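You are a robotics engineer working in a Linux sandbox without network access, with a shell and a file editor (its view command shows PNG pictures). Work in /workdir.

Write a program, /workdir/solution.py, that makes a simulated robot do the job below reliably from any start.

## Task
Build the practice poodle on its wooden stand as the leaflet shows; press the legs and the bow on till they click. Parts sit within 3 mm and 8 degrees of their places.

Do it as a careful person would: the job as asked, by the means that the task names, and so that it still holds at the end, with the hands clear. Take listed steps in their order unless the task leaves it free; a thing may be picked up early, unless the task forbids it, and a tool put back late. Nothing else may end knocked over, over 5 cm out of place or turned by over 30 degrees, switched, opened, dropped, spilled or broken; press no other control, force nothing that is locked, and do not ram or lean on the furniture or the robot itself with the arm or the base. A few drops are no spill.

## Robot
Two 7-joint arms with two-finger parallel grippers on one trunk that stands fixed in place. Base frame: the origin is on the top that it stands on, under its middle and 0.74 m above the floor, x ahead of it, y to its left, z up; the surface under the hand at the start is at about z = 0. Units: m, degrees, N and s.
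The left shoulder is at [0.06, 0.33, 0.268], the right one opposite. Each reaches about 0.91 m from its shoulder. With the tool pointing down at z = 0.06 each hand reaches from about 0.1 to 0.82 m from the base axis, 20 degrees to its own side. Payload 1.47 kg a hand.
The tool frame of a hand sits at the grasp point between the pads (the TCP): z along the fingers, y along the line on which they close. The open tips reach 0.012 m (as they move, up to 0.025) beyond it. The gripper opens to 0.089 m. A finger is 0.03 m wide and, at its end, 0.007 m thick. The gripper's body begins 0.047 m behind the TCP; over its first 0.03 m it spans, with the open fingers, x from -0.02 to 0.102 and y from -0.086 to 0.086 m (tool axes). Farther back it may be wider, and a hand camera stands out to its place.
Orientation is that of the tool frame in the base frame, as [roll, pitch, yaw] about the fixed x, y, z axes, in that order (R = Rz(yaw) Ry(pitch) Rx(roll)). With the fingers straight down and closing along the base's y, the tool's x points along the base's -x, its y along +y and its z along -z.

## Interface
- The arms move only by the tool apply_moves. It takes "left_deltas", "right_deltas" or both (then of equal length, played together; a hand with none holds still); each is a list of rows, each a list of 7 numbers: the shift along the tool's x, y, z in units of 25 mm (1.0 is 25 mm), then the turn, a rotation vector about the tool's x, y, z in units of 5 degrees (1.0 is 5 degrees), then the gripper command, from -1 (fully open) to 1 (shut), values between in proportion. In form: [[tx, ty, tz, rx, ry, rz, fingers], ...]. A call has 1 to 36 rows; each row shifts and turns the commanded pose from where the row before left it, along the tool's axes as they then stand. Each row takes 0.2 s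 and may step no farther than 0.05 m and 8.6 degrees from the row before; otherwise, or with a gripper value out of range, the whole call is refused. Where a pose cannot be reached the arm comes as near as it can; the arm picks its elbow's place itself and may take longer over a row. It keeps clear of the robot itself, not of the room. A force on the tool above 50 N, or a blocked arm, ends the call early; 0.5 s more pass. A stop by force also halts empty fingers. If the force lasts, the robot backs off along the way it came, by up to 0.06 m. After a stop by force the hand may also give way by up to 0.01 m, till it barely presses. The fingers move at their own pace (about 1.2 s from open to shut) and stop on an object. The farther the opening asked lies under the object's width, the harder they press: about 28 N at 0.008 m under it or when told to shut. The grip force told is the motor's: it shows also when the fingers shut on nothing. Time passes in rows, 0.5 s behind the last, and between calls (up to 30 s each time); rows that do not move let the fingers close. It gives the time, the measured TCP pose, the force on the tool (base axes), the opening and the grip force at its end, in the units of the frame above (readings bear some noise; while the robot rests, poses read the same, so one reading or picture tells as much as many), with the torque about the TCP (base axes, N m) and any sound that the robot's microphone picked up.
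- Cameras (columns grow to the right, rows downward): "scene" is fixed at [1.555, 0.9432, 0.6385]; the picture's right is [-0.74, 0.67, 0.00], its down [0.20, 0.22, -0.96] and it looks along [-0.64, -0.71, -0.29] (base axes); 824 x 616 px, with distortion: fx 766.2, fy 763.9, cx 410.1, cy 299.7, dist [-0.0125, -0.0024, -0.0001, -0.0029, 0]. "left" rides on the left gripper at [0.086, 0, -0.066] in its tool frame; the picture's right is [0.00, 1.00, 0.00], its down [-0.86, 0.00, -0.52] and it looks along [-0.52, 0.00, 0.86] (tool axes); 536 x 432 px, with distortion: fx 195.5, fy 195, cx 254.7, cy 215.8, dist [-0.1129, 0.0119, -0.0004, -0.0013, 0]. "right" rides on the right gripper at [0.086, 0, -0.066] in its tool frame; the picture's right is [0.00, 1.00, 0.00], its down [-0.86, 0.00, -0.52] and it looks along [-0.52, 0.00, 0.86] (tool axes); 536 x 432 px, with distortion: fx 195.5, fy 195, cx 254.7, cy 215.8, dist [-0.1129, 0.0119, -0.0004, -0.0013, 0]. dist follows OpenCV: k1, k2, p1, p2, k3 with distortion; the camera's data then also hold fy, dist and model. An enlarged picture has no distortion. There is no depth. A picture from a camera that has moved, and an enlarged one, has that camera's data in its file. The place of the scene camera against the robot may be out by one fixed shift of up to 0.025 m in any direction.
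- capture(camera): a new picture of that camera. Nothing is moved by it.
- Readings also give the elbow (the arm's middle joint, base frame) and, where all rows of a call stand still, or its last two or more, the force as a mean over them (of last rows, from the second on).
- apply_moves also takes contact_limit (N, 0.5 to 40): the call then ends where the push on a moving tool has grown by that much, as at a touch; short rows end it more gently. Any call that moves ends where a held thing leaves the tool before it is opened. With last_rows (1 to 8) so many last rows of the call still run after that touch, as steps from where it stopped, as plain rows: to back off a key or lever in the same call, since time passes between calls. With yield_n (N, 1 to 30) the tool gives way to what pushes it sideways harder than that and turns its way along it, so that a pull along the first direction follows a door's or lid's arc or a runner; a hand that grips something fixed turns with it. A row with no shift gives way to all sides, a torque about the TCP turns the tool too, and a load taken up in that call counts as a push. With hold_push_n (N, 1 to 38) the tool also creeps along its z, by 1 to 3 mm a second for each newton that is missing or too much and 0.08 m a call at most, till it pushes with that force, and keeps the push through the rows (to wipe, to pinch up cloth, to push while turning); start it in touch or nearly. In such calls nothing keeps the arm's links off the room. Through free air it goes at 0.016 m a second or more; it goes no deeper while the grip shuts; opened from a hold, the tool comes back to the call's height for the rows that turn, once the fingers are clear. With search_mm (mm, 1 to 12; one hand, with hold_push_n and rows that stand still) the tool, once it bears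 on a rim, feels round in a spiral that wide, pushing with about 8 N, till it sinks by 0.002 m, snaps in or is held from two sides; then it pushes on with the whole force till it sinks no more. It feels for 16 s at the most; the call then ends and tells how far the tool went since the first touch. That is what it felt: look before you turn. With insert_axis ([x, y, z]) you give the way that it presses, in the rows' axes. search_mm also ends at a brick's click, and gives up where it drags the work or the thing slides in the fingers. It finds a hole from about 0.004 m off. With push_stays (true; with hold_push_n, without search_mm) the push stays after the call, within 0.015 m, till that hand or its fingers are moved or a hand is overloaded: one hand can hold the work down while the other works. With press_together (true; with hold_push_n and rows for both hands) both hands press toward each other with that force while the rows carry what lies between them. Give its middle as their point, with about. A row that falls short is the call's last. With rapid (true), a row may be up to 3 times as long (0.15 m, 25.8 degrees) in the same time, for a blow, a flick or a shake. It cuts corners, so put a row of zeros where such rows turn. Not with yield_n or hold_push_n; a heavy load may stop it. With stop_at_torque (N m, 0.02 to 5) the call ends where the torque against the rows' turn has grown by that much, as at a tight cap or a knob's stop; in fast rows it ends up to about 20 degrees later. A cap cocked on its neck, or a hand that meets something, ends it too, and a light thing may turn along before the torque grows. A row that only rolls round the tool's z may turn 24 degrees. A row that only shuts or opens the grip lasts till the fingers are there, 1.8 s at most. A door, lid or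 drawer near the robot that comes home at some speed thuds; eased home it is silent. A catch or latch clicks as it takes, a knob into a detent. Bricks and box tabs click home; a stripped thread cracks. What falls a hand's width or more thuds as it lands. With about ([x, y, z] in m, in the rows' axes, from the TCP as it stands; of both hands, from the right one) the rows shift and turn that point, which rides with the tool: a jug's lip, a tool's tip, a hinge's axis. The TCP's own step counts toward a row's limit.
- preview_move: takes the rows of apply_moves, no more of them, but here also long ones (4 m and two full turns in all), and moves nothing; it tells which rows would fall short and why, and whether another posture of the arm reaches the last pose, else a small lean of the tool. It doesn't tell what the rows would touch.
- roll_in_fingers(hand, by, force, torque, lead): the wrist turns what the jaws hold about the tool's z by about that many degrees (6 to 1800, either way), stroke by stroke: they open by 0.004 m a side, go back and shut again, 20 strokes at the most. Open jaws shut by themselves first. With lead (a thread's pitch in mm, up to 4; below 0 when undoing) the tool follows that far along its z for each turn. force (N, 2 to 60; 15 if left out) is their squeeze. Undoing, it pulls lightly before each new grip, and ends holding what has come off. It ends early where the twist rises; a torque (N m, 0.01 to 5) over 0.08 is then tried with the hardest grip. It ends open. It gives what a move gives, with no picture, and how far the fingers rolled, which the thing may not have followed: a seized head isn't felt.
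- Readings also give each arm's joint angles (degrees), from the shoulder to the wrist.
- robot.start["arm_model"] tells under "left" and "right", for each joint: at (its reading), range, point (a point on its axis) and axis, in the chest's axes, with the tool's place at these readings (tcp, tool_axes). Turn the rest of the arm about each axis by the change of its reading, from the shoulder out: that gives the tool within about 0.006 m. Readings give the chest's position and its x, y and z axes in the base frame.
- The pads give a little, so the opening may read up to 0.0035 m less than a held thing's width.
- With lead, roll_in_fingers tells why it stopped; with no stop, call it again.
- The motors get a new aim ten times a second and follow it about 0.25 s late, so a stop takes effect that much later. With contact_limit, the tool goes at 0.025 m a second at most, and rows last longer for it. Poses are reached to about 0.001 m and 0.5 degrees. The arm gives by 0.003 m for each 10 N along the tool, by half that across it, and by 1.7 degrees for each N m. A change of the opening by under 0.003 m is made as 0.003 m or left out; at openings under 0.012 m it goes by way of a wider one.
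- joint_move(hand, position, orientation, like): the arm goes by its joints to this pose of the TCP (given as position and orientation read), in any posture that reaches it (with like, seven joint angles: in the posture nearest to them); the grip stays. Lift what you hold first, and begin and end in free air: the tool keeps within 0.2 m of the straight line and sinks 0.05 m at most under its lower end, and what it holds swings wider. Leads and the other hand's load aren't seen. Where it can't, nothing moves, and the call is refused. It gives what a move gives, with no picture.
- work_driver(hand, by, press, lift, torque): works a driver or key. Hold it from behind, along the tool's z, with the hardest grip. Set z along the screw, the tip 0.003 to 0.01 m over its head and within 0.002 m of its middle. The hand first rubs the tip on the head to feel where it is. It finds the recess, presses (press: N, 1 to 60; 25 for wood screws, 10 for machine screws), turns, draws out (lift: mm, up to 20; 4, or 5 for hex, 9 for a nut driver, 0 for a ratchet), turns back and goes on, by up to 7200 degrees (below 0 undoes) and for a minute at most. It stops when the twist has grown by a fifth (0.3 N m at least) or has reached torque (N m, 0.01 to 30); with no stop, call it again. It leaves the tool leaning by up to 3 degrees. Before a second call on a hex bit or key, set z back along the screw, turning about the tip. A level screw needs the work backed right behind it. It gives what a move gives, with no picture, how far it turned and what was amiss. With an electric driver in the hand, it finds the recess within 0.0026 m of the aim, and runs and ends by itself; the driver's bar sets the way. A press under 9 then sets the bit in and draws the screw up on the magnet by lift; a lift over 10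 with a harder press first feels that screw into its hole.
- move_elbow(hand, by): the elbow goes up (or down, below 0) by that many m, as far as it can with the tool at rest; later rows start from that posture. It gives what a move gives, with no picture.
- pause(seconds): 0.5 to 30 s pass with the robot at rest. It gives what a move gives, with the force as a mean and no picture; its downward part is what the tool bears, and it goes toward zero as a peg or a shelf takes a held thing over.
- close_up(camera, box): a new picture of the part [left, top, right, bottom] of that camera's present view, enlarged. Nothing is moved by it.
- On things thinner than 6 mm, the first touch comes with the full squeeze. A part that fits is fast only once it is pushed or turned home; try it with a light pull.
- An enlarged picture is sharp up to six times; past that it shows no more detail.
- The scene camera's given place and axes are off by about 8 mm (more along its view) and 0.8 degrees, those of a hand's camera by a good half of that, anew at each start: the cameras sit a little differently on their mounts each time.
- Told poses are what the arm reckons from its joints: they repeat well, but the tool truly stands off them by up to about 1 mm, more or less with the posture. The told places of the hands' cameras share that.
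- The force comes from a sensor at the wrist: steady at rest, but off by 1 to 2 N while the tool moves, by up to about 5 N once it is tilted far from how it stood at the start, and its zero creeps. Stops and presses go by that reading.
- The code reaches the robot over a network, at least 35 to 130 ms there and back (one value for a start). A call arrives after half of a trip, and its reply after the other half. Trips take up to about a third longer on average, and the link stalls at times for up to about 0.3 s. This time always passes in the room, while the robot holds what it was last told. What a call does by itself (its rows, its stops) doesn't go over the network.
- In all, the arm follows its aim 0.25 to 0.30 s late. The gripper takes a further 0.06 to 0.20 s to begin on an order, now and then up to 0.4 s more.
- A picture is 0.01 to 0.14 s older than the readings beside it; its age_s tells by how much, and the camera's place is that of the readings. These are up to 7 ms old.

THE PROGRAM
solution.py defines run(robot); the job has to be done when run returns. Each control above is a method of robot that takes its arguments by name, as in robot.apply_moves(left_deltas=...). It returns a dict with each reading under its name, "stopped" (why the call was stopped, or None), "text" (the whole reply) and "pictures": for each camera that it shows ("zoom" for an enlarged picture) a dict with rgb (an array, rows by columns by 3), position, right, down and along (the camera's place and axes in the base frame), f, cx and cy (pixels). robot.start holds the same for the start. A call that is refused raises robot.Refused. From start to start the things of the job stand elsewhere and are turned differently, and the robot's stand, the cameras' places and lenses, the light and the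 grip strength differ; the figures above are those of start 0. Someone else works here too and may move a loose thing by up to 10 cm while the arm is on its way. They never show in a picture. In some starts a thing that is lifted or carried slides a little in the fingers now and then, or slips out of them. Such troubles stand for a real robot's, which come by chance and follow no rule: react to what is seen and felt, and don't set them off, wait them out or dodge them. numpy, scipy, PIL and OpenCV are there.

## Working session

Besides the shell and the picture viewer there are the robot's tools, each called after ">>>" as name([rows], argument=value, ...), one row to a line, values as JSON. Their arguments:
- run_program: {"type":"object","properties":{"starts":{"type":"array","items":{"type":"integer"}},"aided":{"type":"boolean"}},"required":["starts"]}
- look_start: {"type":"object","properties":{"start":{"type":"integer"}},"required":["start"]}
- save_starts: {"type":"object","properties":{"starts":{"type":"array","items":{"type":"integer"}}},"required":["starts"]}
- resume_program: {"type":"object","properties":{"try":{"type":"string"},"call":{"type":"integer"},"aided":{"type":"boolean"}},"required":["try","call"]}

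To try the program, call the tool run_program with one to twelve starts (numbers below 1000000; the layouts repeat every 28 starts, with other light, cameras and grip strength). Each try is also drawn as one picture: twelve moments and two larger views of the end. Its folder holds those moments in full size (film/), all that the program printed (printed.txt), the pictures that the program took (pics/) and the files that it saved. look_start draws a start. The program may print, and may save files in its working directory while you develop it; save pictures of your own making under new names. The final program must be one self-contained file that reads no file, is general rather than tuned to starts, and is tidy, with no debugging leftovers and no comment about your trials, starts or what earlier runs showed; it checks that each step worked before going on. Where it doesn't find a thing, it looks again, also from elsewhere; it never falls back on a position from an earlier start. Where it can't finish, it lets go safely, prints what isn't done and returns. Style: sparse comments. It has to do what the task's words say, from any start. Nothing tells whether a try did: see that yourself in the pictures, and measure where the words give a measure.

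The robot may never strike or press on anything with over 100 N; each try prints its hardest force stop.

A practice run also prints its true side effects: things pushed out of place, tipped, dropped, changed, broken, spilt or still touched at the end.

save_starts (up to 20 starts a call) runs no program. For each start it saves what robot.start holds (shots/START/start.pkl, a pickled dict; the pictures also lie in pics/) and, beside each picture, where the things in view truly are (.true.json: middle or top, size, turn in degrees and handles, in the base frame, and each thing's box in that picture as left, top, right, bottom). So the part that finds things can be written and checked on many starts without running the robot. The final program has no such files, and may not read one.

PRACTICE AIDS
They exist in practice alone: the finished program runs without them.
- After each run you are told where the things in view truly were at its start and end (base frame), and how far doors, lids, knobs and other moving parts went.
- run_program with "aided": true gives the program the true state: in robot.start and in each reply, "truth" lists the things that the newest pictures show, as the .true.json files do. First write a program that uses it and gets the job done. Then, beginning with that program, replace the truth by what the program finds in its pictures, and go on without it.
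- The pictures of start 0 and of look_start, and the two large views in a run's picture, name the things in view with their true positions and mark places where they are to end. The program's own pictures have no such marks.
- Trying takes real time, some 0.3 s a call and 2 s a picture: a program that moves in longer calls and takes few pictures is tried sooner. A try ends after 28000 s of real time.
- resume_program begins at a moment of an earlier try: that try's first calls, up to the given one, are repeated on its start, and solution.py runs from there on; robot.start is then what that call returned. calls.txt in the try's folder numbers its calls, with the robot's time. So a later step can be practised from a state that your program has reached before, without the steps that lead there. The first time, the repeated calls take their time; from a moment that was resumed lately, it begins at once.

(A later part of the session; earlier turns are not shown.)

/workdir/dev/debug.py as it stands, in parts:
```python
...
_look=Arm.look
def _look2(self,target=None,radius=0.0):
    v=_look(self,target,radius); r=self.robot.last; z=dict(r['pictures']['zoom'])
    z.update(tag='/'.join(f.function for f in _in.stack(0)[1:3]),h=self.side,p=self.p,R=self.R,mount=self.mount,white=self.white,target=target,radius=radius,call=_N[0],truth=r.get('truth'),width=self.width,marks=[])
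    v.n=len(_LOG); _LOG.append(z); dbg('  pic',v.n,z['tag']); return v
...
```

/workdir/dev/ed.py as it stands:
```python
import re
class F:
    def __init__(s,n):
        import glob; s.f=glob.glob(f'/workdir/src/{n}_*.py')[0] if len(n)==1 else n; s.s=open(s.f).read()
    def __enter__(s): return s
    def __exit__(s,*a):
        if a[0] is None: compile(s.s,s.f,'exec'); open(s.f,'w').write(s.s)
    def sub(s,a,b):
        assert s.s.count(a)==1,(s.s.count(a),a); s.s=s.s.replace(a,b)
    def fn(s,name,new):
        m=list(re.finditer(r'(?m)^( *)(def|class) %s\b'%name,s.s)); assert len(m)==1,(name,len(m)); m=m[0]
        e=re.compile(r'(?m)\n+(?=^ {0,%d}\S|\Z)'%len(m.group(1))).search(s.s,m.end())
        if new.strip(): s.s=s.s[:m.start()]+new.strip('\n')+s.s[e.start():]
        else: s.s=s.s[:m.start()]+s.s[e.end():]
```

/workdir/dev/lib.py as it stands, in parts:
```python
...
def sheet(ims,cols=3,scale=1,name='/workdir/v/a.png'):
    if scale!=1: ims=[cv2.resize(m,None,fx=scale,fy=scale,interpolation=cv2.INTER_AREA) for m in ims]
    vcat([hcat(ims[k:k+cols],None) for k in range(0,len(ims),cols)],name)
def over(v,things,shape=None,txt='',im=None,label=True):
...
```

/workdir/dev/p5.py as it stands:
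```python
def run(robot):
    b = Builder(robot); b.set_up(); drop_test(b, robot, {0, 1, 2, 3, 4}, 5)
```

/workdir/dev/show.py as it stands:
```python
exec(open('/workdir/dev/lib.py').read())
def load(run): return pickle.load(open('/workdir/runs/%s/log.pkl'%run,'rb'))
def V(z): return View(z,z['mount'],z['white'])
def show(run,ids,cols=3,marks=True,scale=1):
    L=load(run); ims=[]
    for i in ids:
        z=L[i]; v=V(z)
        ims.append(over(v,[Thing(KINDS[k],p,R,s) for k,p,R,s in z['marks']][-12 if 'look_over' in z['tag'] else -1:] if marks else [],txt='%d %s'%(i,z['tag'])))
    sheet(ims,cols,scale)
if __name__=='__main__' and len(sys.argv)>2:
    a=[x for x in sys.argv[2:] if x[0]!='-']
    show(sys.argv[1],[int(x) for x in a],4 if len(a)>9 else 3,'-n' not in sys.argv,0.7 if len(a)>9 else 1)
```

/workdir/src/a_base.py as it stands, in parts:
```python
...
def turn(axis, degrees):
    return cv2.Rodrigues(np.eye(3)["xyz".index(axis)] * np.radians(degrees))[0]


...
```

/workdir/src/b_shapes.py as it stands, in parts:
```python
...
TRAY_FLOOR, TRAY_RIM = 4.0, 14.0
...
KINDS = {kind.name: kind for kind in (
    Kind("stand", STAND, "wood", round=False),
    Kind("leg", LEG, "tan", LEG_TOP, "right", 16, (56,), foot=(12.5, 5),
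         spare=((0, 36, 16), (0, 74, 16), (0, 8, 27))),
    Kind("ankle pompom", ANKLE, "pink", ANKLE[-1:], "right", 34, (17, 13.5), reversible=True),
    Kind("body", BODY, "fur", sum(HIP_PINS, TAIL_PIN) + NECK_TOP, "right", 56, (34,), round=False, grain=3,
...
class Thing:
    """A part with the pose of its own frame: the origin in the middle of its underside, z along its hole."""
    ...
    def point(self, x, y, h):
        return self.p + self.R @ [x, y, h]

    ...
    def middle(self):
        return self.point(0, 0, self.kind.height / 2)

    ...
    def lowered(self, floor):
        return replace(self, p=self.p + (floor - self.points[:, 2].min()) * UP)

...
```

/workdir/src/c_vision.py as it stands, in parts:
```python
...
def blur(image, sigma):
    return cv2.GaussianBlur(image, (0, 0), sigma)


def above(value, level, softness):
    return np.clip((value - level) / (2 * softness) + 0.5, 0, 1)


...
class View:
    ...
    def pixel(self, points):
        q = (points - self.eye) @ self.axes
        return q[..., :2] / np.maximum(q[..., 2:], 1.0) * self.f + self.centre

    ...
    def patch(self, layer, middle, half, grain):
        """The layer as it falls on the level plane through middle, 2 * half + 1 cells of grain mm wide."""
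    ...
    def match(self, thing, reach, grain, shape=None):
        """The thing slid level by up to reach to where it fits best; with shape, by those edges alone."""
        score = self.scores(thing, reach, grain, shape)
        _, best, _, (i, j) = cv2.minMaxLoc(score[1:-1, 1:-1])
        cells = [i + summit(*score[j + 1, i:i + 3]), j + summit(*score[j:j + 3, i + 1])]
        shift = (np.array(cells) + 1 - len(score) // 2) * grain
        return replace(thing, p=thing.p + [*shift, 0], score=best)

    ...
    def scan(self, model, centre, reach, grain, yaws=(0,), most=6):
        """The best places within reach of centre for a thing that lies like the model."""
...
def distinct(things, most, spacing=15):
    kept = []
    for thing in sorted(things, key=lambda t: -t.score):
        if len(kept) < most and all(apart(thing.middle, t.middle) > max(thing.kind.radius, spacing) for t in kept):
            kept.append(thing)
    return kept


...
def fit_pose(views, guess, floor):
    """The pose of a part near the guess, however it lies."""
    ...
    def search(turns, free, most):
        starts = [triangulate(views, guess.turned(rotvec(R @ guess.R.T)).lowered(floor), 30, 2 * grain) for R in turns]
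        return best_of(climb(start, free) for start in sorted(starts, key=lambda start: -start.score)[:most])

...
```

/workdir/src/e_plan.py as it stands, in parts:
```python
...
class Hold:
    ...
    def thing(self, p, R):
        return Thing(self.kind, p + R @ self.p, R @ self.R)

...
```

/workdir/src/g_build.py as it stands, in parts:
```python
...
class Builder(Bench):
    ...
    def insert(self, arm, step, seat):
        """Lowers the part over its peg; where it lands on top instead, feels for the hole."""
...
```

>>> run_program(starts=[20,22], aided=true)

```text
start 20: the program ran to its end; ended at 88 s after 57 calls; force stops 0; side effects: none; picture: runs/025_start20/film.png
truly, at the start (base frame, m): poodle stand middle [0.498, 0.096, 0.019], turned 91.0 degrees; ankle pompom middle [0.583, -0.288, 0.018], turned 90.0 degrees; ankle pompom middle [0.582, -0.233, 0.018], turned 90.0 degrees; ankle pompom middle [0.582, -0.178, 0.018], turned 90.0 degrees; ankle pompom middle [0.582, -0.123, 0.018], turned 90.0 degrees; poodle body middle [0.442, -0.224, 0.064], turned 90.0 degrees; hip rosette middle [0.52, -0.289, 0.014], turned 90.0 degrees; hip rosette middle [0.519, -0.229, 0.014], turned 90.0 degrees; poodle tail middle [0.517, -0.124, 0.032], turned 90.0 degrees; tail pompom middle [0.519, -0.174, 0.02], turned 90.0 degrees; neck ruff middle [0.604, 0.282, 0.016], turned 90.0 degrees; poodle collar middle [0.442, 0.521, 0.006], turned 83.0 degrees; poodle head middle [0.414, 0.3, 0.041], turned 90.0 degrees; poodle ear middle [0.494, 0.273, 0.025], turned 90.0 degrees; poodle ear middle [0.615, 0.449, 0.025], turned 127.0 degrees; topknot middle [0.468, 0.416, 0.015], turned -172.0 degrees
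truly, at the end (base frame, m): poodle stand middle [0.498, 0.096, 0.019], turned 91.0 degrees; ankle pompom middle [0.583, -0.288, 0.018], turned 90.0 degrees; ankle pompom middle [0.582, -0.233, 0.018], turned 90.0 degrees; ankle pompom middle [0.582, -0.178, 0.018], turned 90.0 degrees; ankle pompom middle [0.582, -0.123, 0.018], turned 90.0 degrees; poodle body middle [0.442, -0.224, 0.064], turned 90.0 degrees; hip rosette middle [0.52, -0.289, 0.014], turned 90.0 degrees; hip rosette middle [0.519, -0.229, 0.014], turned 90.0 degrees; poodle tail middle [0.517, -0.124, 0.032], turned 90.0 degrees; tail pompom middle [0.519, -0.174, 0.02], turned 90.0 degrees; neck ruff middle [0.604, 0.282, 0.016], turned 90.0 degrees; poodle collar middle [0.442, 0.521, 0.006], turned 83.0 degrees; poodle head middle [0.414, 0.3, 0.041], turned 90.0 degrees; poodle ear middle [0.494, 0.273, 0.025], turned 90.0 degrees; poodle ear middle [0.615, 0.449, 0.025], turned 127.0 degrees; topknot middle [0.468, 0.416, 0.015], turned -172.0 degrees
leg: DROPPED 0.03 [ 640.5 -113.7  155.3]
attempt(step)
    ~~~~~~~~~~~~^^^^^^
  File "solution.py", line 1550, in limited
    return attempt(self, step)
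  File "solution.py", line 1466, in attempt
    fetched = self.fetch(step)
  File "solution.py", line 1336, in fetch
    self.hunt(kind, self.last)
    ~~~~~~~~~^^^^^^^^^^^^^^^^^
  File "solution.py", line 1203, in hunt
    self.note(self.inspect(self.use(self.sides(guess.middle)[0]), guess))
              ~~~~~~~~~~~~^^^^^^^^^^^^^^^^^^^^^^^^^^^^^^^^^^^^^^^^^^^^^^
  File "solution.py", line 1224, in inspect
    views, floor = self.look_around(arm, guess), self.floor(guess.middle)
                   ~~~~~~~~~~~~~~~~^^^^^^^^^^^^
  File "solution.py", line 1218, in look_around
    views.append(arm.look(thing.middle, thing.kind.size + 25, tall=0.8))
                 ~~~~~~~~^^^^^^^^^^^^^^^^^^^^^^^^^^^^^^^^^^^^^^^^^^^^^^
TypeError: _look2() got an unexpected keyword argument 'tall'

real 76 cpu 13 calls [57, 87.8] pics 21

start 22: the program ran to its end; ended at 81 s after 55 calls; force stops 0; side effects: none; picture: runs/025_start22/film.png
truly, at the start (base frame, m): poodle stand middle [0.496, 0.044, 0.019], turned 79.0 degrees; ankle pompom middle [0.488, -0.335, 0.018], turned 83.0 degrees; ankle pompom middle [0.494, -0.28, 0.018], turned 83.0 degrees; ankle pompom middle [0.501, -0.226, 0.018], turned 83.0 degrees; ankle pompom middle [0.507, -0.171, 0.018], turned 83.0 degrees; poodle body middle [0.356, -0.254, 0.064], turned 83.0 degrees; hip rosette middle [0.425, -0.328, 0.014], turned 83.0 degrees; hip rosette middle [0.432, -0.268, 0.014], turned 83.0 degrees; poodle tail middle [0.442, -0.164, 0.032], turned 83.0 degrees; tail pompom middle [0.439, -0.214, 0.02], turned 83.0 degrees; neck ruff middle [0.599, 0.236, 0.016], turned 83.0 degrees; poodle collar middle [0.639, 0.389, 0.01], turned -148.0 degrees; poodle head middle [0.412,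 0.274, 0.041], turned 83.0 degrees; poodle ear middle [0.489, 0.239, 0.025], turned 83.0 degrees; poodle ear middle [0.612, 0.463, 0.021], turned -101.0 degrees; topknot middle [0.472, 0.402, 0.015], turned -127.0 degrees
truly, at the end (base frame, m): poodle stand middle [0.496, 0.044, 0.019], turned 79.0 degrees; ankle pompom middle [0.488, -0.335, 0.018], turned 83.0 degrees; ankle pompom middle [0.494, -0.28, 0.018], turned 83.0 degrees; ankle pompom middle [0.501, -0.226, 0.018], turned 83.0 degrees; ankle pompom middle [0.507, -0.171, 0.018], turned 83.0 degrees; poodle body middle [0.356, -0.254, 0.064], turned 83.0 degrees; hip rosette middle [0.425, -0.328, 0.014], turned 83.0 degrees; hip rosette middle [0.432, -0.268, 0.014], turned 83.0 degrees; poodle tail middle [0.442, -0.164, 0.032], turned 83.0 degrees; tail pompom middle [0.439, -0.214, 0.02], turned 83.0 degrees; neck ruff middle [0.599, 0.236, 0.016], turned 83.0 degrees; poodle collar middle [0.639, 0.389, 0.01], turned -148.0 degrees; poodle head middle [0.412, 0.274, 0.041], turned 83.0 degrees; poodle ear middle [0.489, 0.239, 0.025], turned 83.0 degrees; poodle ear middle [0.612, 0.463, 0.021], turned -101.0 degrees; topknot middle [0.472, 0.402, 0.015], turned -127.0 degrees
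leg: DROPPED 0.00 [ 571.7 -179.   153.2]
~~~~~~^^^^^^
  File "solution.py", line 1550, in limited
    return attempt(self, step)
  File "solution.py", line 1466, in attempt
    fetched = self.fetch(step)
  File "solution.py", line 1334, in fetch
    self.take_stock(self.use(kind.side))
    ~~~~~~~~~~~~~~~^^^^^^^^^^^^^^^^^^^^^
  File "solution.py", line 1178, in take_stock
    self.note(thing if first or not thing else self.inspect(arm, thing))
                                               ~~~~~~~~~~~~^^^^^^^^^^^^
  File "solution.py", line 1224, in inspect
    views, floor = self.look_around(arm, guess), self.floor(guess.middle)
                   ~~~~~~~~~~~~~~~~^^^^^^^^^^^^
  File "solution.py", line 1218, in look_around
    views.append(arm.look(thing.middle, thing.kind.size + 25, tall=0.8))
                 ~~~~~~~~^^^^^^^^^^^^^^^^^^^^^^^^^^^^^^^^^^^^^^^^^^^^^^
TypeError: _look2() got an unexpected keyword argument 'tall'

real 67 cpu 8 calls [55, 81.0] pics 20
```

```bash
cd /workdir && sed -i 's/def _look2(self,target=None,radius=0.0):/def _look2(self,target=None,radius=0.0,**kw):/; s/v=_look(self,target,radius);/v=_look(self,target,radius,**kw);/' dev/debug.py && python dev/build.py dev/drop.py dev/p5.py; python dev/planall.py 025_start20 025_start22
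```

```text
1601 lines
025_start20 anklm:r2 anklm:r2 anklm:r2(3s) anklm:r2 collr:l1 earr:l2 earr:l2 boww:l2
025_start22 anklm:r2 anklm:r2 anklm:r2(4s) anklm:r2 bodyy:l4(8s) collr:l1 earr:l2 earr:l2 boww:l2
```

>>> run_program(starts=[20,22], aided=true)

```text
start 20: the program ran to its end; ended at 2422 s after 1145 calls; force stops 0; side effects: none; picture: runs/026_start20/film.png
truly, at the start (base frame, m): poodle stand middle [0.498, 0.096, 0.019], turned 91.0 degrees; ankle pompom middle [0.583, -0.288, 0.018], turned 90.0 degrees; ankle pompom middle [0.582, -0.233, 0.018], turned 90.0 degrees; ankle pompom middle [0.582, -0.178, 0.018], turned 90.0 degrees; ankle pompom middle [0.582, -0.123, 0.018], turned 90.0 degrees; poodle body middle [0.442, -0.224, 0.064], turned 90.0 degrees; hip rosette middle [0.52, -0.289, 0.014], turned 90.0 degrees; hip rosette middle [0.519, -0.229, 0.014], turned 90.0 degrees; poodle tail middle [0.517, -0.124, 0.032], turned 90.0 degrees; tail pompom middle [0.519, -0.174, 0.02], turned 90.0 degrees; neck ruff middle [0.604, 0.282, 0.016], turned 90.0 degrees; poodle collar middle [0.442, 0.521, 0.006], turned 83.0 degrees; poodle head middle [0.414, 0.3, 0.041], turned 90.0 degrees; poodle ear middle [0.494, 0.273, 0.025], turned 90.0 degrees; poodle ear middle [0.615, 0.449, 0.025], turned 127.0 degrees; topknot middle [0.468, 0.416, 0.015], turned -172.0 degrees
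truly, at the end (base frame, m): poodle stand middle [0.489, 0.191, 0.019], turned 174.0 degrees; ankle pompom middle [0.583, -0.288, 0.018], turned 90.0 degrees; ankle pompom middle [0.582, -0.233, 0.018], turned 90.0 degrees; ankle pompom middle [0.582, -0.178, 0.018], turned 90.0 degrees; ankle pompom middle [0.582, -0.123, 0.018], turned 90.0 degrees; poodle body middle [0.442, -0.224, 0.064], turned 90.0 degrees; hip rosette middle [0.52, -0.289, 0.014], turned 90.0 degrees; hip rosette middle [0.519, -0.229, 0.014], turned 90.0 degrees; poodle tail middle [0.517, -0.124, 0.032], turned 90.0 degrees; tail pompom middle [0.519, -0.174, 0.02], turned 90.0 degrees; neck ruff middle [0.6, 0.311, 0.016], turned 84.0 degrees; poodle collar middle [0.444, 0.535, 0.006], turned 85.0 degrees; poodle head middle [0.413, 0.345, 0.041], turned 85.0 degrees; poodle ear middle [0.49, 0.312, 0.025], turned 85.0 degrees; poodle ear middle [0.626, 0.477, 0.025], turned 122.0 degrees; topknot middle [0.476, 0.456, 0.015], turned -176.0 degrees
leg: DROPPED 0.03 [ 639.9 -113.4  156.3]
leg: DROPPED 0.62 [542.5 -35.9 154.7]
leg: the leg is not in its place
leg: the right arm fell short
leg: the leg is no longer where it was
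leg: DROPPED 0.42 [489.3 -10.4 155.3]
leg: the left arm fell short
leg: the left arm fell short
leg: no leg was found
leg: the left arm fell short
leg: the left arm fell short
ended at 3 
real 2825 cpu 836 calls [1145, 2422.0] pics 425

start 22: the program ran to its end; ended at 582 s after 365 calls; force stops 0; side effects: none; picture: runs/026_start22/film.png
truly, at the start (base frame, m): poodle stand middle [0.496, 0.044, 0.019], turned 79.0 degrees; ankle pompom middle [0.488, -0.335, 0.018], turned 83.0 degrees; ankle pompom middle [0.494, -0.28, 0.018], turned 83.0 degrees; ankle pompom middle [0.501, -0.226, 0.018], turned 83.0 degrees; ankle pompom middle [0.507, -0.171, 0.018], turned 83.0 degrees; poodle body middle [0.356, -0.254, 0.064], turned 83.0 degrees; hip rosette middle [0.425, -0.328, 0.014], turned 83.0 degrees; hip rosette middle [0.432, -0.268, 0.014], turned 83.0 degrees; poodle tail middle [0.442, -0.164, 0.032], turned 83.0 degrees; tail pompom middle [0.439, -0.214, 0.02], turned 83.0 degrees; neck ruff middle [0.599, 0.236, 0.016], turned 83.0 degrees; poodle collar middle [0.639, 0.389, 0.01], turned -148.0 degrees; poodle head middle [0.412, 0.274, 0.041], turned 83.0 degrees; poodle ear middle [0.489, 0.239, 0.025], turned 83.0 degrees; poodle ear middle [0.612, 0.463, 0.021], turned -101.0 degrees; topknot middle [0.472, 0.402, 0.015], turned -127.0 degrees
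truly, at the end (base frame, m): poodle stand middle [0.496, 0.044, 0.019], turned 79.0 degrees; ankle pompom middle [0.488, -0.335, 0.018], turned 83.0 degrees; ankle pompom middle [0.494, -0.28, 0.018], turned 83.0 degrees; ankle pompom middle [0.501, -0.226, 0.018], turned 83.0 degrees; ankle pompom middle [0.486, 0.095, 0.048], turned 29.0 degrees; poodle body middle [0.356, -0.254, 0.064], turned 83.0 degrees; hip rosette middle [0.425, -0.328, 0.014], turned 83.0 degrees; hip rosette middle [0.432, -0.268, 0.014], turned 83.0 degrees; poodle tail middle [0.442, -0.164, 0.032], turned 83.0 degrees; tail pompom middle [0.439, -0.214, 0.02], turned 83.0 degrees; neck ruff middle [0.599, 0.236, 0.016], turned 83.0 degrees; poodle collar middle [0.639, 0.389, 0.01], turned -148.0 degrees; poodle head middle [0.412, 0.274, 0.041], turned 83.0 degrees; poodle ear middle [0.489, 0.239, 0.025], turned 83.0 degrees; poodle ear middle [0.612, 0.463, 0.021], turned -101.0 degrees; topknot middle [0.472, 0.402, 0.015], turned -127.0 degrees
leg: DROPPED 0.00 [ 571.7 -178.   152.5]
leg: DROPPED 0.58 [508.  -97.5 155.5]
leg: DROPPED 0.00 [ 558.6 -287.4  149.8]
leg: DROPPED 0.00 [ 552.6 -342.6  131.3]
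ankle pompom: DROPPED 0.92 [488.4  74.6 204.1]
ended at 5 
real 644 cpu 104 calls [365, 581.8] pics 114
```

```bash
cd /workdir && cat > dev/ev.sh <<'EOF'
#!/bin/bash
# events: ev.sh RUN [from] [to]
awk -F'[][ ]' -v a=${2:-0} -v b=${3:-99999} '$2>=a && $2<=b' /workdir/runs/$1/log.txt | grep -E "STEP|TROUBLE|inspected|plan |setdown|onpeg|REFUSED|searched|Trace|Error" | sed -E 's/^\[([0-9]+) [0-9]+\]/\1/; s/ +/ /g; s/\[ /[/g; s/inspected/I/; s/TROUBLE/T/; s/([0-9]{2,})\.[0-9]*/\1/g' | cut -c1-90 | awk '/STEP/{printf "\n%s",$0;next}{printf "; %s",$0}'; echo
EOF
chmod +x dev/ev.sh; dev/ev.sh 026_start22; dev/ev.sh 026_start20 0 620
```

```text
33 STEP 0 leg; 35 plan right 0 0.0 [0. 0. 75] clear [16, 24]; 47 T DROPPED 0.00 [571 -178 152]
49 STEP 0 leg; 62 I [572 -178 52] tilt 0.0 sunk 0.0 0.84 ; 62 plan right 0 0.0 [0. 0. 75] clear [16, 24]
90 STEP 1 leg; 92 plan right 0 0.0 [0. 0. 75] clear [16, 24]; 104 T DROPPED 0.58 [508 -97 155]
106 STEP 1 leg; 121 I [569 -151 17] tilt 100 sunk 0.65 0.72 ; 121 plan right 1 17 [16 0. 46] clear [4.1, 24]; 134 setdown [370 -0.9 0. ] [0. -0.1 0.2]; 145 I [370 -1.1 48] tilt 0.0 sunk -0.0 0.65 
145 STEP 1 leg; 149 plan right 0 0.0 [0. 0. 75] clear [24, 24]
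177 STEP 2 leg; 179 plan right 0 0.0 [0. 0. 75] clear [16, 8.2]; 191 T DROPPED 0.00 [558 -287 149]
193 STEP 2 leg; 206 I [559 -287 52] tilt 0.0 sunk 0.0 0.88 ; 206 plan right 0 0.0 [0. 0. 75] clear [15, 8.2]
235 STEP 3 leg; 237 plan right 0 0.0 [0. 0. 75] clear [24, 8.2]; 249 T DROPPED 0.00 [552 -342 131]
251 STEP 3 leg; 264 I [553 -342 52] tilt 0.0 sunk 0.0 0.89 ; 264 plan right 0 0.0 [0. 0. 75] clear [24, 8.2]
292 STEP 4 ankle pompom; 294 plan right 0 1.5 [0. 0. 38] clear [9.7, 4.4]; 306 T DROPPED 0.92 [488 74 204]
308 STEP 4 ankle pompom; 323 onpeg (array([4.5, 0.4, 2.3]), 0.034558197718784094, ''); 342 I [490 31 31] tilt 0.0 sunk 0.0 0.77 ; 342 plan left 0 3.5 [-3.5 0. 38 ] clear [6.7, 5.2]
363 STEP 5 ankle pompom

33 STEP 0 leg; 35 plan right 0 0.0 [0. 0. 75] clear [11, 24]; 47 T DROPPED 0.03 [639 -113 156]
49 STEP 0 leg; 64 I [617 -53 15 ] tilt 102 sunk 0.65 0.59 ; 64 plan left 1 10 [31 0. 56] clear [7.4, 21]; 78 setdown [459 346 4. ] [0.2 -0. 0.4]; 89 I [457 346 52] tilt 0.0 sunk 0.0 0.91 
89 STEP 0 leg; 94 plan left 0 0.0 [0. 0. 75] clear [24, 24]
125 STEP 1 leg; 128 plan right 0 0.0 [0. 0. 75] clear [11, 24]; 140 T DROPPED 0.62 [542 -35 154]
142 STEP 1 leg; 158 I [550 48 8.1] tilt 88 sunk 24 0.3 ; 167 I [550 48 11] tilt 82 sunk 25 0.37 ; 176 I [443 45 0.6] tilt 99 sunk 29 0.24 ; 189 I [550 48 12] tilt 82 sunk 24 0.35 ; 198 I [551 47 7.8] tilt 87 sunk 25 0.31 ; 207 I [443 44 0.1] tilt 97 sunk 28 0.23 ; 219 I [646 -231 52] tilt 0.5 sunk 0.15 0.81 ; 228 I [590 -172 115] tilt 5.0 sunk -62 0.23 ; 238 I [549 148 9.4] tilt 94 sunk 19 0.26 ; 256 I [447 165 56] tilt 24 sunk 11 0.23 ; 265 I [549 147 9.3] tilt 87 sunk 24 0.28 ; 265 plan right 0 0.0 [0. 0. 75] clear [11, 24]; 286 searched [-3.8 -3.6 7.5]; 291 T the leg is not in its place
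292 STEP 1 leg; 303 onpeg (array([-6.1, -1.3, 8. ]), 0.219750028670246, ''); 317 I [549 45 8.1] tilt 88 sunk 23 0.3 ; 326 I [548 144 8.9] tilt 90 sunk 22 0.27 ; 335 I [443 143 11] tilt 83 sunk 25 0.22 ; 348 I [511 2.8 31] tilt 100 sunk 0.4 0.35 ; 357 I [549 44 11] tilt 81 sunk 26 0.37 ; 366 I [731 81 -10] tilt 87 sunk 25 0.17 ; 378 I [583 -180 43] tilt 173 sunk 9.32 0.24 ; 387 I [584 -167 41] tilt 175 sunk 10 0.23 ; 396 I [585 -124 -5.3] tilt 170 sunk 57 0.19 ; 408 I [476 142 67] tilt 1.53 sunk -1.06 0.53 ; 417 I [411 317 38] tilt 11 sunk 15 0.19 ; 433 I [549 43 11] tilt 80 sunk 26 0.31 ; 442 I [447 158 61] tilt 29 sunk 4.77 0.21 ; 451 I [548 144 10 ] tilt 84 sunk 25 0.28 ; 451 plan right 0 0.0 [0. 0. 75] clear [24, 24]; 473 T the right arm fell short; 476 setdown [390 -20 0. ] [0.1 0.3 -0. ]; 487 I [414 6. 8.9] tilt 101 sunk 22 0.44 
487 STEP 1 leg; 500 I [512 32 66] tilt 0.0 sunk 0.0 0.54 ; 512 I [414 6.1 5.4] tilt 97 sunk 7.05 0.48 ; 521 I [388 174 8. ] tilt 96 sunk 3.71 0.43 ; 530 I [583 51 11] tilt 80 sunk 27 0.31 ; 542 I [414 7. 7.7] tilt 97 sunk 4.74 0.43 ; 542 plan left 0 0.0 [0. 0. 75] clear [24, 24]
572 STEP 2 leg; 587 I [414 6. 4.4] tilt 100 sunk 9.66 0.48 ; 596 I [583 52 10] tilt 82 sunk 26 0.31 ; 605 I [554 147 10] tilt 87 sunk 23 0.27 ; 617 I [414 6.9 7.7] tilt 97 sunk 4.8 0.43 ; 617 plan left 2 19 [49 0. 16] clear [23, 18]
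```

View /workdir/runs/026_start20/film.png

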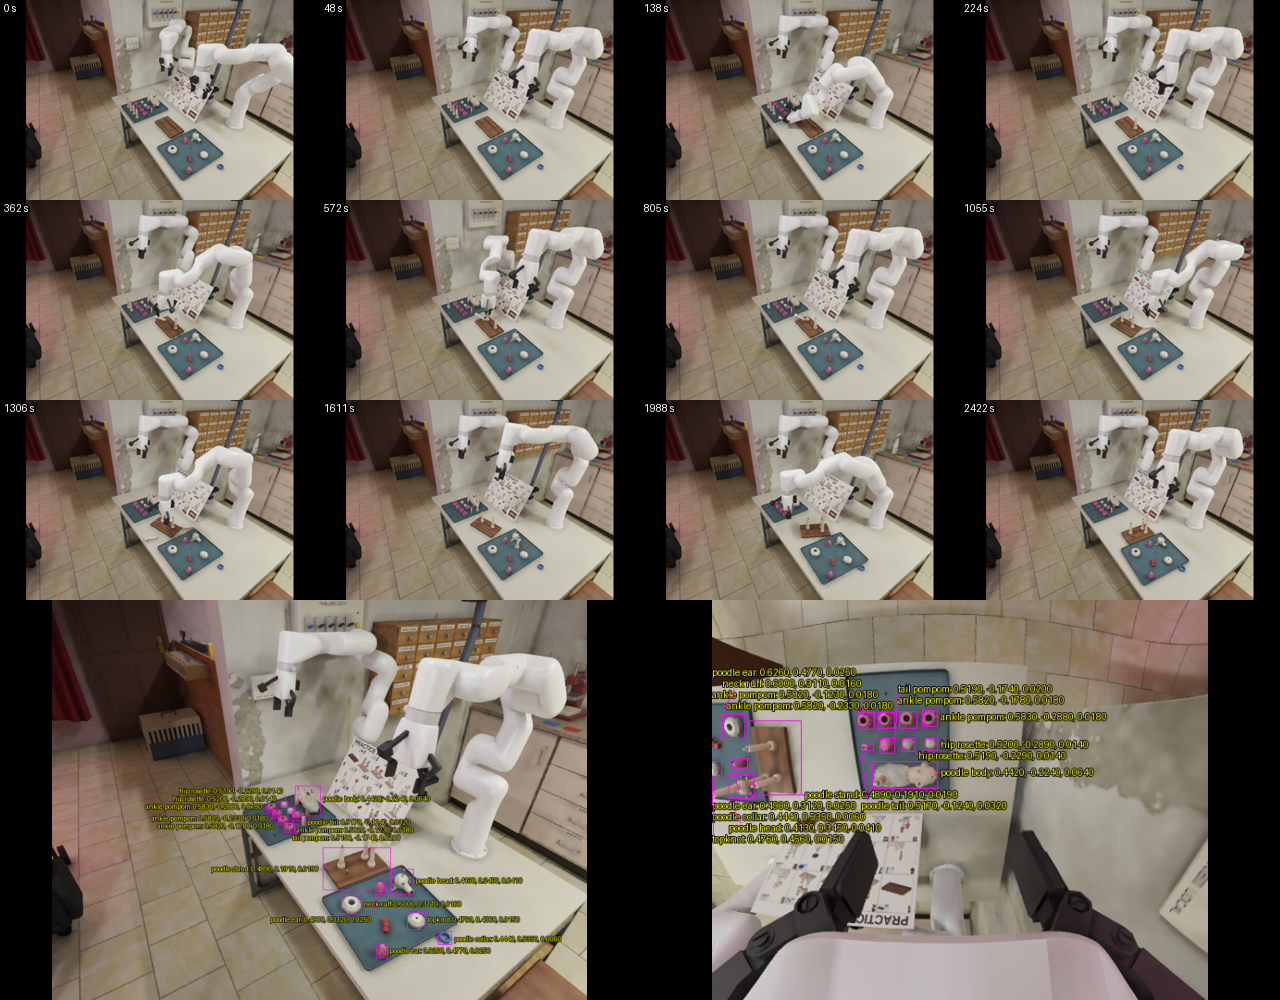

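```bash
cd /workdir && awk -F'[][ ]' '$2>=142 && $2<=490' runs/026_start20/log.txt | grep -E "seen.*hunt|^\[(348|487|408) .*seen" | sed -E 's/ +/ /g' | cut -c1-200
```

```text
[148 253] seen 47 hunt | leg [548.5 -2.3 17.7] -92.5 s0.47 | leg [535.4 -33.3 17.7] -59.5 s0.41 | leg [462.5 -0.8 74.6] -75.1 s0.41
[179 323] seen 60 hunt | leg [543.9 -22.3 74.6] -97.6 s0.46 | leg [544. 108.3 74.6] 97.4 s0.39 | leg [449. 57.4 12.8] 83.2 s0.39
[209 395] seen 73 hunt | leg [ 570.4 -163.8 17.7] 153.2 s0.42 | leg [ 571.5 -166.1 12.8] -7.2 s0.42 | leg [544.4 197. 17.7] 96.4 s0.39
[240 466] seen 86 hunt
[243 475] seen 87 hunt | leg [ 316.8 -522.1 74.6] 25.6 s0.39
[247 483] seen 88 hunt | leg [451.1 118.4 17.7] -86.0 s0.41 | leg [542.2 210.1 74.6] 99.1 s0.39
[308 601] seen 110 hunt | leg [539.2 10. 74.6] -102.2 s0.44 | leg [536. 172.5 74.6] 106.3 s0.40 | leg [452.7 171.1 74.6] 82.2 s0.40
[338 668] seen 123 hunt | leg [544.7 -23.1 74.6] -94.8 s0.46 | leg [537. -32.3 17.7] -58.6 s0.40 | leg [730.6 42. 12.8] 118.7 s0.39
[348 686] seen 124 | leg [535.7 -38.5 40.6] 120.0 s0.35
[348 686] seen 125 | leg [535.7 -38.5 40.6] 120.0 s0.35
[348 686] seen 126 | leg [535.7 -38.5 40.6] 120.0 s0.35
[348 686] seen 127 | leg [535.7 -38.5 40.6] 120.0 s0.35
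[368 735] seen 136 hunt | leg [ 570.6 -163.5 17.7] 152.7 s0.41 | leg [ 572.4 -115. 17.7] 146.8 s0.40 | leg [ 571.3 -116.1 12.8] -22.4 s0.39
[399 806] seen 149 hunt | leg [450.4 48.2 17.7] -87.0 s0.41 | leg [417.9 325.4 12.8] 164.5 s0.40
[408 822] seen 150 | leg [477.1 141.4 19.4] -44.0 s0.53
[408 822] seen 151 | leg [477.1 141.4 19.4] -44.0 s0.53
[408 822] seen 152 | leg [477.1 141.4 19.4] -44.0 s0.53
[408 822] seen 153 | leg [477.1 141.4 19.4] -44.0 s0.53
[420 854] seen 158 hunt | leg [ 317.3 -522.4 74.6] 16.5 s0.40
[424 862] seen 159 hunt | leg [543.4 42.5 74.6] -98.3 s0.45 | leg [450.3 117. 17.7] -86.4 s0.39 | leg [541.5 207.8 74.6] 99.2 s0.38
[487 975] seen 181 | leg [380.1 -27.1 18.3] 44.1 s0.44
[487 975] seen 182 | leg [380.1 -27.1 18.3] 44.1 s0.44
[487 975] seen 183 | leg [380.1 -27.1 18.3] 44.1 s0.44
[487 975] seen 184 | leg [380.1 -27.1 18.3] 44.1 s0.44
```

```bash
cd /workdir && python dev/show.py 026_start20 47 124 125 126 127 151 181 182 183
```

```text
(no output)
```

View /workdir/v/a.png

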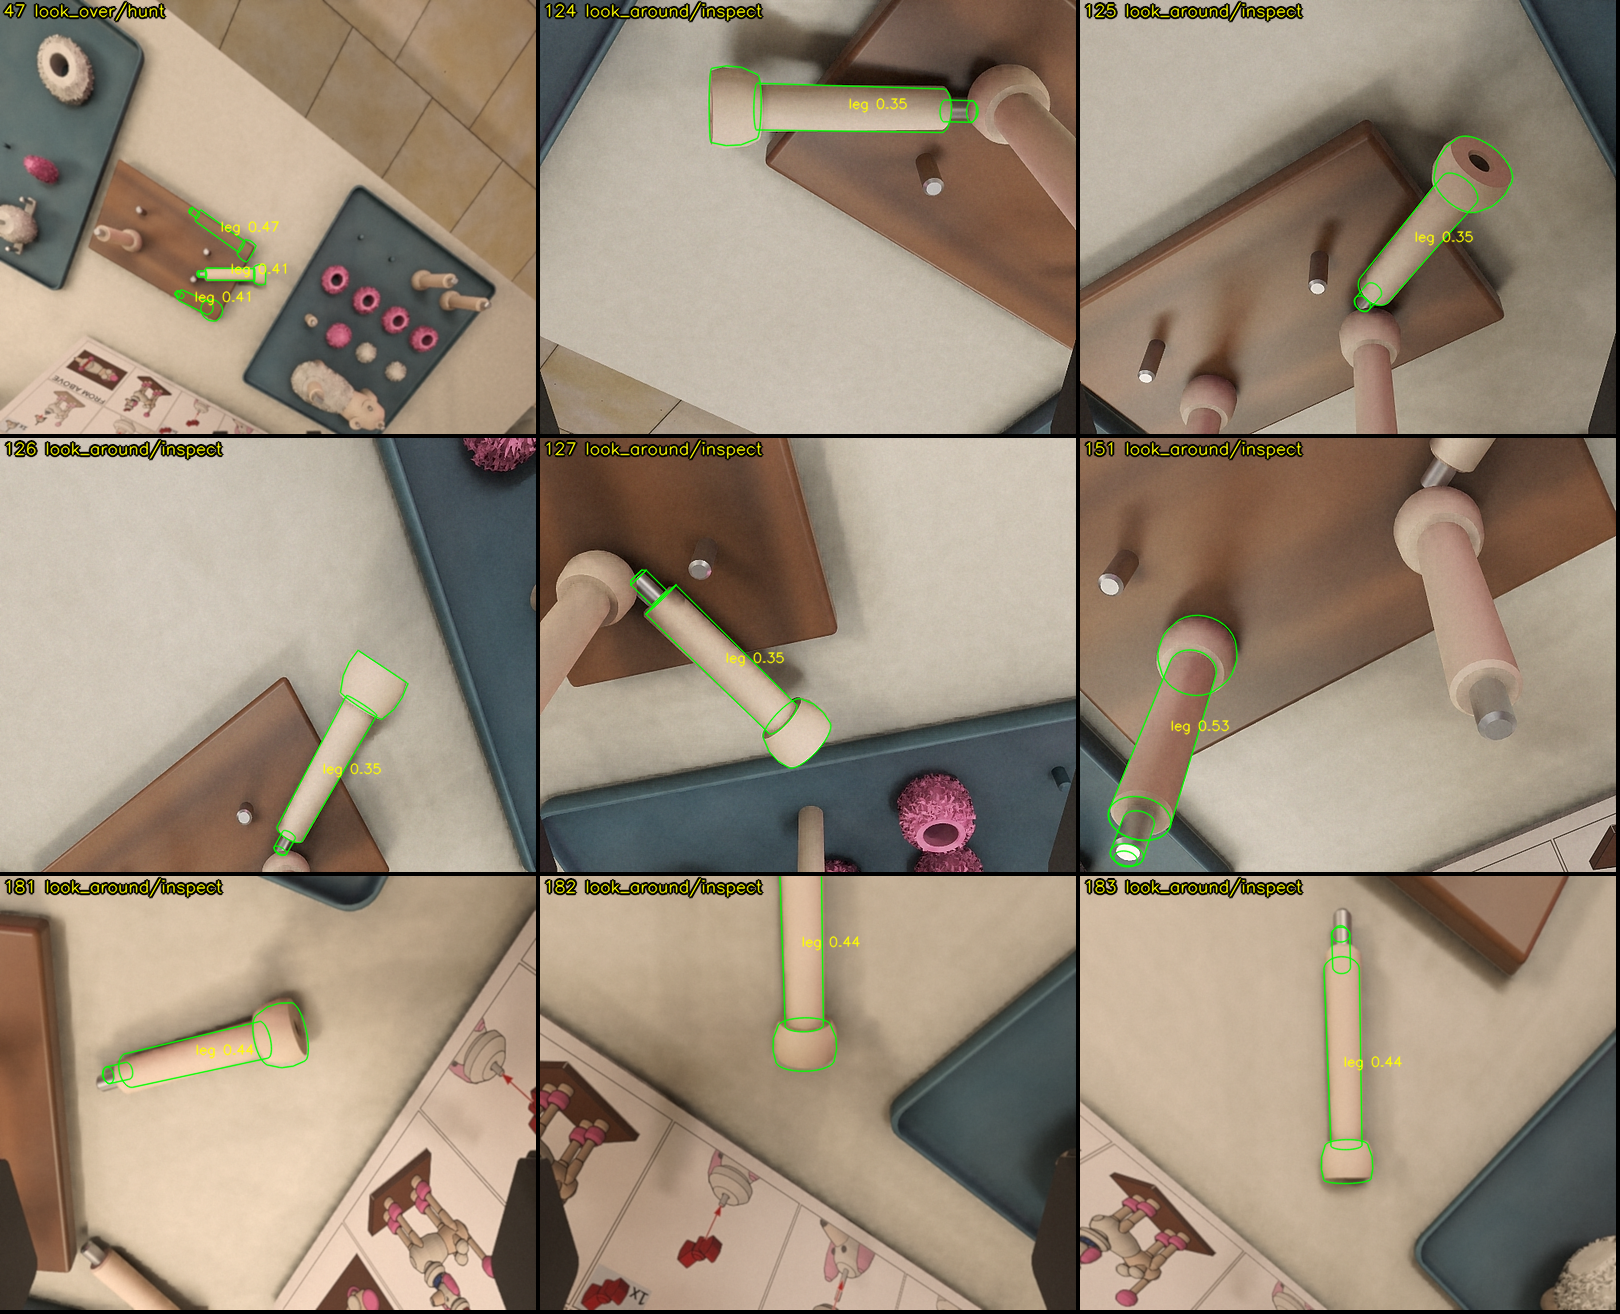

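```bash
cd /workdir && cat > /tmp/t.py <<'EOF'
import sys; sys.path.insert(0,'/workdir/dev')
from show import *
def tone(v,pts):
    uv=np.rint(v.pixel(pts)).astype(int); uv=uv[((uv>=0)&(uv<v.rgb.shape[1::-1])).all(1)]
    t=blur(v.tones,1.0)[uv[:,1],uv[:,0]]; return np.c_[t[:,0],t[:,1]-t[:,2]]
for run in ['024_start%d'%k for k in (7,8,10,11,12,13,14,15,16,17,18,19)]+['026_start20','026_start22','022_start4','022_start5','022_start9']:
    L=load(run); W=[];S=[];F=[];T=[]
    for z in L[:150]:
        for k,p,R,s in z['marks'][-12:]:
            t=Thing(KINDS[k],p,R)
            if k=='stand' and 'track' in z['tag'] and s>0.5:
                v=V(z); W.append(tone(v,np.array([t.point(x,y,18) for x in(-80,-10,10,80) for y in(-45,0,45)]))); T.append(tone(v,np.array([t.point(x,y,0) for x in(-50,0,50) for y in(-85,85)])))
            if k=='leg' and s>0.5 and 'take_stock' in z['tag']: S.append(tone(V(z),np.array([t.point(0,0,h) for h in(25,40,55,70)])))
            if k=='leg' and t.tilt>60 and 'inspect' in z['tag'] and s>0.43: F.append(tone(V(z),np.array([t.point(0,0,h) for h in(25,40,55,70)])))
    q=lambda X:np.percentile(np.vstack(X),[10,90],axis=0).T.ravel().round(2) if X else ''
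    print(run[-7:],'wood',q(W),'table',q(T),'standing',q(S),'lying',q(F))
EOF
python /tmp/t.py; python - <<'EOF'
import re,glob,collections,numpy as np
D=collections.defaultdict(list)
for f in glob.glob('/workdir/runs/02[24]_*/log.txt'):
    st=None;cur=[]
    for l in open(f):
        m=re.search(r'STEP (\d+)',l)
        if m:
            if cur: D[st].append(max(cur))
            st=int(m[1]);cur=[]
        if ' peg [' in l: cur.append(float(l.split(' s')[-1]))
for k in sorted(D): print(k,np.sort(D[k])[:4],np.median(D[k]),end=' | ')
EOF
```

```text
_start7 wood [-0.64 -0.23  0.11  0.46] table [-0.08  0.14 -0.02  0.01] standing [-0.56 -0.22  0.13  0.27] lying 
_start8 wood [-0.87 -0.43  0.17  0.42] table [-0.15 -0.04 -0.01  0.03] standing [-0.72 -0.34  0.07  0.25] lying 
start10 wood [-0.66 -0.34  0.13  0.42] table [-0.07  0.02 -0.01  0.01] standing [-0.58 -0.22  0.09  0.25] lying 
start11 wood [-0.7  -0.32  0.15  0.46] table [-0.05  0.11 -0.01  0.03] standing [-0.33  0.19 -0.08  0.18] lying 
start12 wood [-0.84 -0.45  0.15  0.44] table [-0.2  -0.05 -0.01  0.03] standing [-0.74 -0.47  0.13  0.26] lying 
start13 wood [-0.71 -0.35  0.14  0.43] table [-0.06  0.09 -0.01  0.02] standing [-0.57 -0.29  0.16  0.31] lying 
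start14 wood [-0.76 -0.39  0.12  0.43] table [-0.12  0.04 -0.01  0.02] standing [-0.67 -0.24  0.11  0.26] lying 
start15 wood [-0.69 -0.22  0.08  0.35] table [-0.04  0.11 -0.01  0.  ] standing [-0.62 -0.23  0.03  0.24] lying 
start16 wood [-0.7  -0.33  0.12  0.43] table [-0.07  0.02 -0.01  0.01] standing [-0.57 -0.14  0.11  0.28] lying 
start17 wood [-0.64 -0.33  0.11  0.5 ] table [-0.07  0.02 -0.    0.01] standing [-0.46 -0.26  0.11  0.27] lying [-0.26  0.08  0.04  0.16]
start18 wood [-0.73 -0.35  0.08  0.41] table [-0.09  0.03 -0.01  0.01] standing [-0.53 -0.14  0.01  0.17] lying 
start19 wood [-0.7  -0.4   0.15  0.45] table [-0.09  0.   -0.    0.03] standing [-0.52 -0.21  0.13  0.28] lying 
start20 wood [-0.73 -0.44  0.16  0.45] table [-0.06 -0.01 -0.01  0.01] standing [-0.61 -0.36  0.19  0.33] lying [-0.11  0.03  0.07  0.17]
start22 wood [-0.77 -0.49  0.16  0.47] table [-0.16 -0.01 -0.01  0.03] standing [-0.47 -0.12  0.    0.18] lying [-0.25  0.02  0.07  0.16]
_start4 wood [-0.74 -0.33  0.12  0.44] table [-0.12  0.06 -0.01  0.02] standing [-0.44 -0.08  0.02  0.18] lying 
_start5 wood [-0.61 -0.24  0.12  0.41] table [-0.03  0.15 -0.01  0.02] standing [-0.48 -0.11  0.07  0.18] lying 
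_start9 wood [-0.63 -0.36  0.12  0.41] table [-0.    0.1  -0.01  0.01] standing [-0.37 -0.09  0.1   0.18] lying 
0 [0.77 0.77 0.78 0.79] 0.795 | 1 [0.75 0.76 0.76 0.76] 0.775 | 2 [0.77 0.78 0.78 0.79] 0.79 | 3 [0.76 0.76 0.76 0.77] 0.78 | 4 [0.7  0.71 0.73 0.74] 0.76 | 5 [0.73 0.73 0.75 0.75] 0.76 | 6 [0.72 0.74 0.75 0.76] 0.77 | 7 [0.73 0.75 0.75 0.76] 0.78 | 8 [0.08 0.11 0.19 0.71] 0.73 | 9 [0.72 0.73 0.76 0.77] 0.775 | 10 [0.57 0.59 0.6  0.61] 0.645 | 11 [0.63 0.64 0.67 0.67] 0.69 | 12 [0.58 0.59 0.61 0.66] 0.71 | 13 [0.71 0.73 0.73 0.74] 0.75 | 14 [0.77 0.8  0.8  0.8 ] 0.82 | 15 [0.74 0.74 0.74 0.75] 0.77 | 16 [0.58 0.61 0.63 0.67] 0.74 | 17 [0.57 0.62 0.64 0.64] 0.67 | 18 [0.57 0.61 0.63 0.67] 0.72 | 
```

```bash
cd /workdir && for f in runs/02[24]_*/log.txt; do sed -n '/STEP 19/,$p' $f | grep ' peg \[' | sed -E 's/.* s//' | tr '\n' ' '; echo -n '| '; done; echo; python - <<'EOF'
import sys; sys.path.insert(0,'/workdir/dev')
from ed import F
with F('c') as f:
    f.sub('''            return plain * above(red - blue, 0.04, 0.08)
''','''            return plain * above(red - blue, 0.04, 0.08)
        if name == "lit tan":
            return plain * above(red - blue, 0.05, 0.05) * above(light, -0.3, 0.12)
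''')
    f.sub('''            tint = cv2.matchTemplate(self.patch(thing.kind.colour, middle, wide, grain), mask, cv2.TM_CCORR)
''','''            colour = "lit tan" if thing.kind.colour == "tan" and thing.tilt > 60 else thing.kind.colour
            tint = cv2.matchTemplate(self.patch(colour, middle, wide, grain), mask, cv2.TM_CCORR)
''')
EOF
cat > dev/rehunt.py <<'EOF'
# offline hunts: rehunt RUN kind ids...
import sys; sys.path.insert(0,'/workdir/dev')
from show import *
run=sys.argv[1]; L=load(run); kind=KINDS[sys.argv[2]]; ims=[]
for i in map(int,sys.argv[3:]):
    view=V(L[i]); guesses=[]; t0=time.time()
    lies = [kind.rest, turn("y", 45), turn("y", 92), turn("y", 135)]
    for R in lies:
        yaws = (0,) if kind.round and R is kind.rest else range(0, 360, 20)
        guesses += view.scan(Thing(kind, np.zeros(3), R).lowered(TRAY_FLOOR), L[i]['target'], 280, 1.4 * kind.grain, yaws, 8)
    g=distinct(guesses,8); print(i,*['%s %.0f %.2f'%(t.middle[:2].round(),t.tilt,t.score) for t in g],sep=' | ')
    ims.append(over(view,g))
sheet(ims,3)
EOF
python dev/rehunt.py 026_start20 leg 47 60 123 & python dev/refit.py 026_start20 48 56 124 181 | cut -c1-200; wait; grep -E "seen.*hunt" runs/024_start17/log.txt | head -3 | cut -c1-60
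```

```text
0.58 0.58 | 0.64 0.62 | 0.62 0.62 | 0.62 0.64 | | 0.62 0.60 | 0.63 0.64 | 0.59 0.60 | 0.62 0.61 | 0.60 0.60 | 0.66 0.64 | | 0.63 0.61 | | 0.59 0.56 | 0.63 0.59 | 
47 | [ 648. -232.] 0 0.78 | [ 648. -288.] 0 0.73 | [511.   9.] 92 0.68 | [474. 159.] 135 0.51 | [550.  38.] 45 0.46 | [ 658. -308.] 45 0.46 | [ 658. -254.] 45 0.43 | [290. 110.] 135 0.41
60 | [ 648. -287.] 0 0.79 | [ 648. -232.] 0 0.76 | [ 520. -227.] 0 0.65 | [512.  11.] 92 0.64 | [522. -15.] 135 0.46 | [548.  31.] 45 0.45 | [ 522. -282.] 0 0.44 | [ 577. -230.] 0 0.43
123 | [ 648. -287.] 0 0.78 | [ 521. -227.] 0 0.65 | [511.  10.] 92 0.63 | [521.  -4.] 92 0.46 | [548.  30.] 45 0.45 | [547.   6.] 0 0.43 | [ 577. -230.] 0 0.43 | [ 577. -181.] 0 0.42
48 leg fit 0.05 -10.1 0.57 was 0.30/89 now [511.   9.  26.] 0.57/87 low 10.8 [ 0.01 -0.16  0.04  0.03] 8s
56 leg fit 0.08 -75.11 0.12 was 0.24/100 now [461.  11. -22.] 0.12/21 low -71.6 [-0.13 -0.2  -0.21 -0.25] 6s
124 leg fit 0.06 -34.42 0.52 was 0.35/100 now [512.   3.  32.] 0.52/100 low 18.4 [-0.2   0.15 -0.3  -0.01] 7s
181 leg fit 0.16 -62.13 0.51 was 0.44/101 now [417.   8.  13.] 0.51/92 low 1.5 [-0.15  0.   -0.02 -0.15] 6s
[64 90]   seen 25 hunt | leg [514.3  89.4  74.6] 72.2 s0.47 
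[88 144]   seen 35 hunt | leg [ 577.1 -124.9   74.6] -101.8 
[112 198]   seen 45 hunt | leg [608.2  87.2  17.7] 86.0 s0.3
```

```bash
cd /workdir && cat > /tmp/t.py <<'EOF'
import sys; sys.path.insert(0,'/workdir/dev')
from show import *
L=load('026_start20'); ims=[]
for g in (48,124,181):
    k,p,R,s=L[g]['marks'][0]; views=[V(L[i]) for i in range(g,g+4)]
    t=fit_pose(views,Thing(KINDS[k],p,R),0)
    for v in views:
        im=over(v,[t],txt='%.2f %.2f'%(v.match(t,3,0.5,t.kind.mark).score,v.match(t,8,0.5,t.kind.mark).score),label=False); ims.append(im)
sheet(ims,4,0.7)
EOF
python /tmp/t.py
```

```text
fit 0.051375715220720396 -10.09571715060578 0.5662418656547773
fit 0.08322056984329017 -1.2910932789383591 0.5228522535925055
fit 0.15785605415194204 -62.12590958637533 0.5124066149416382
```

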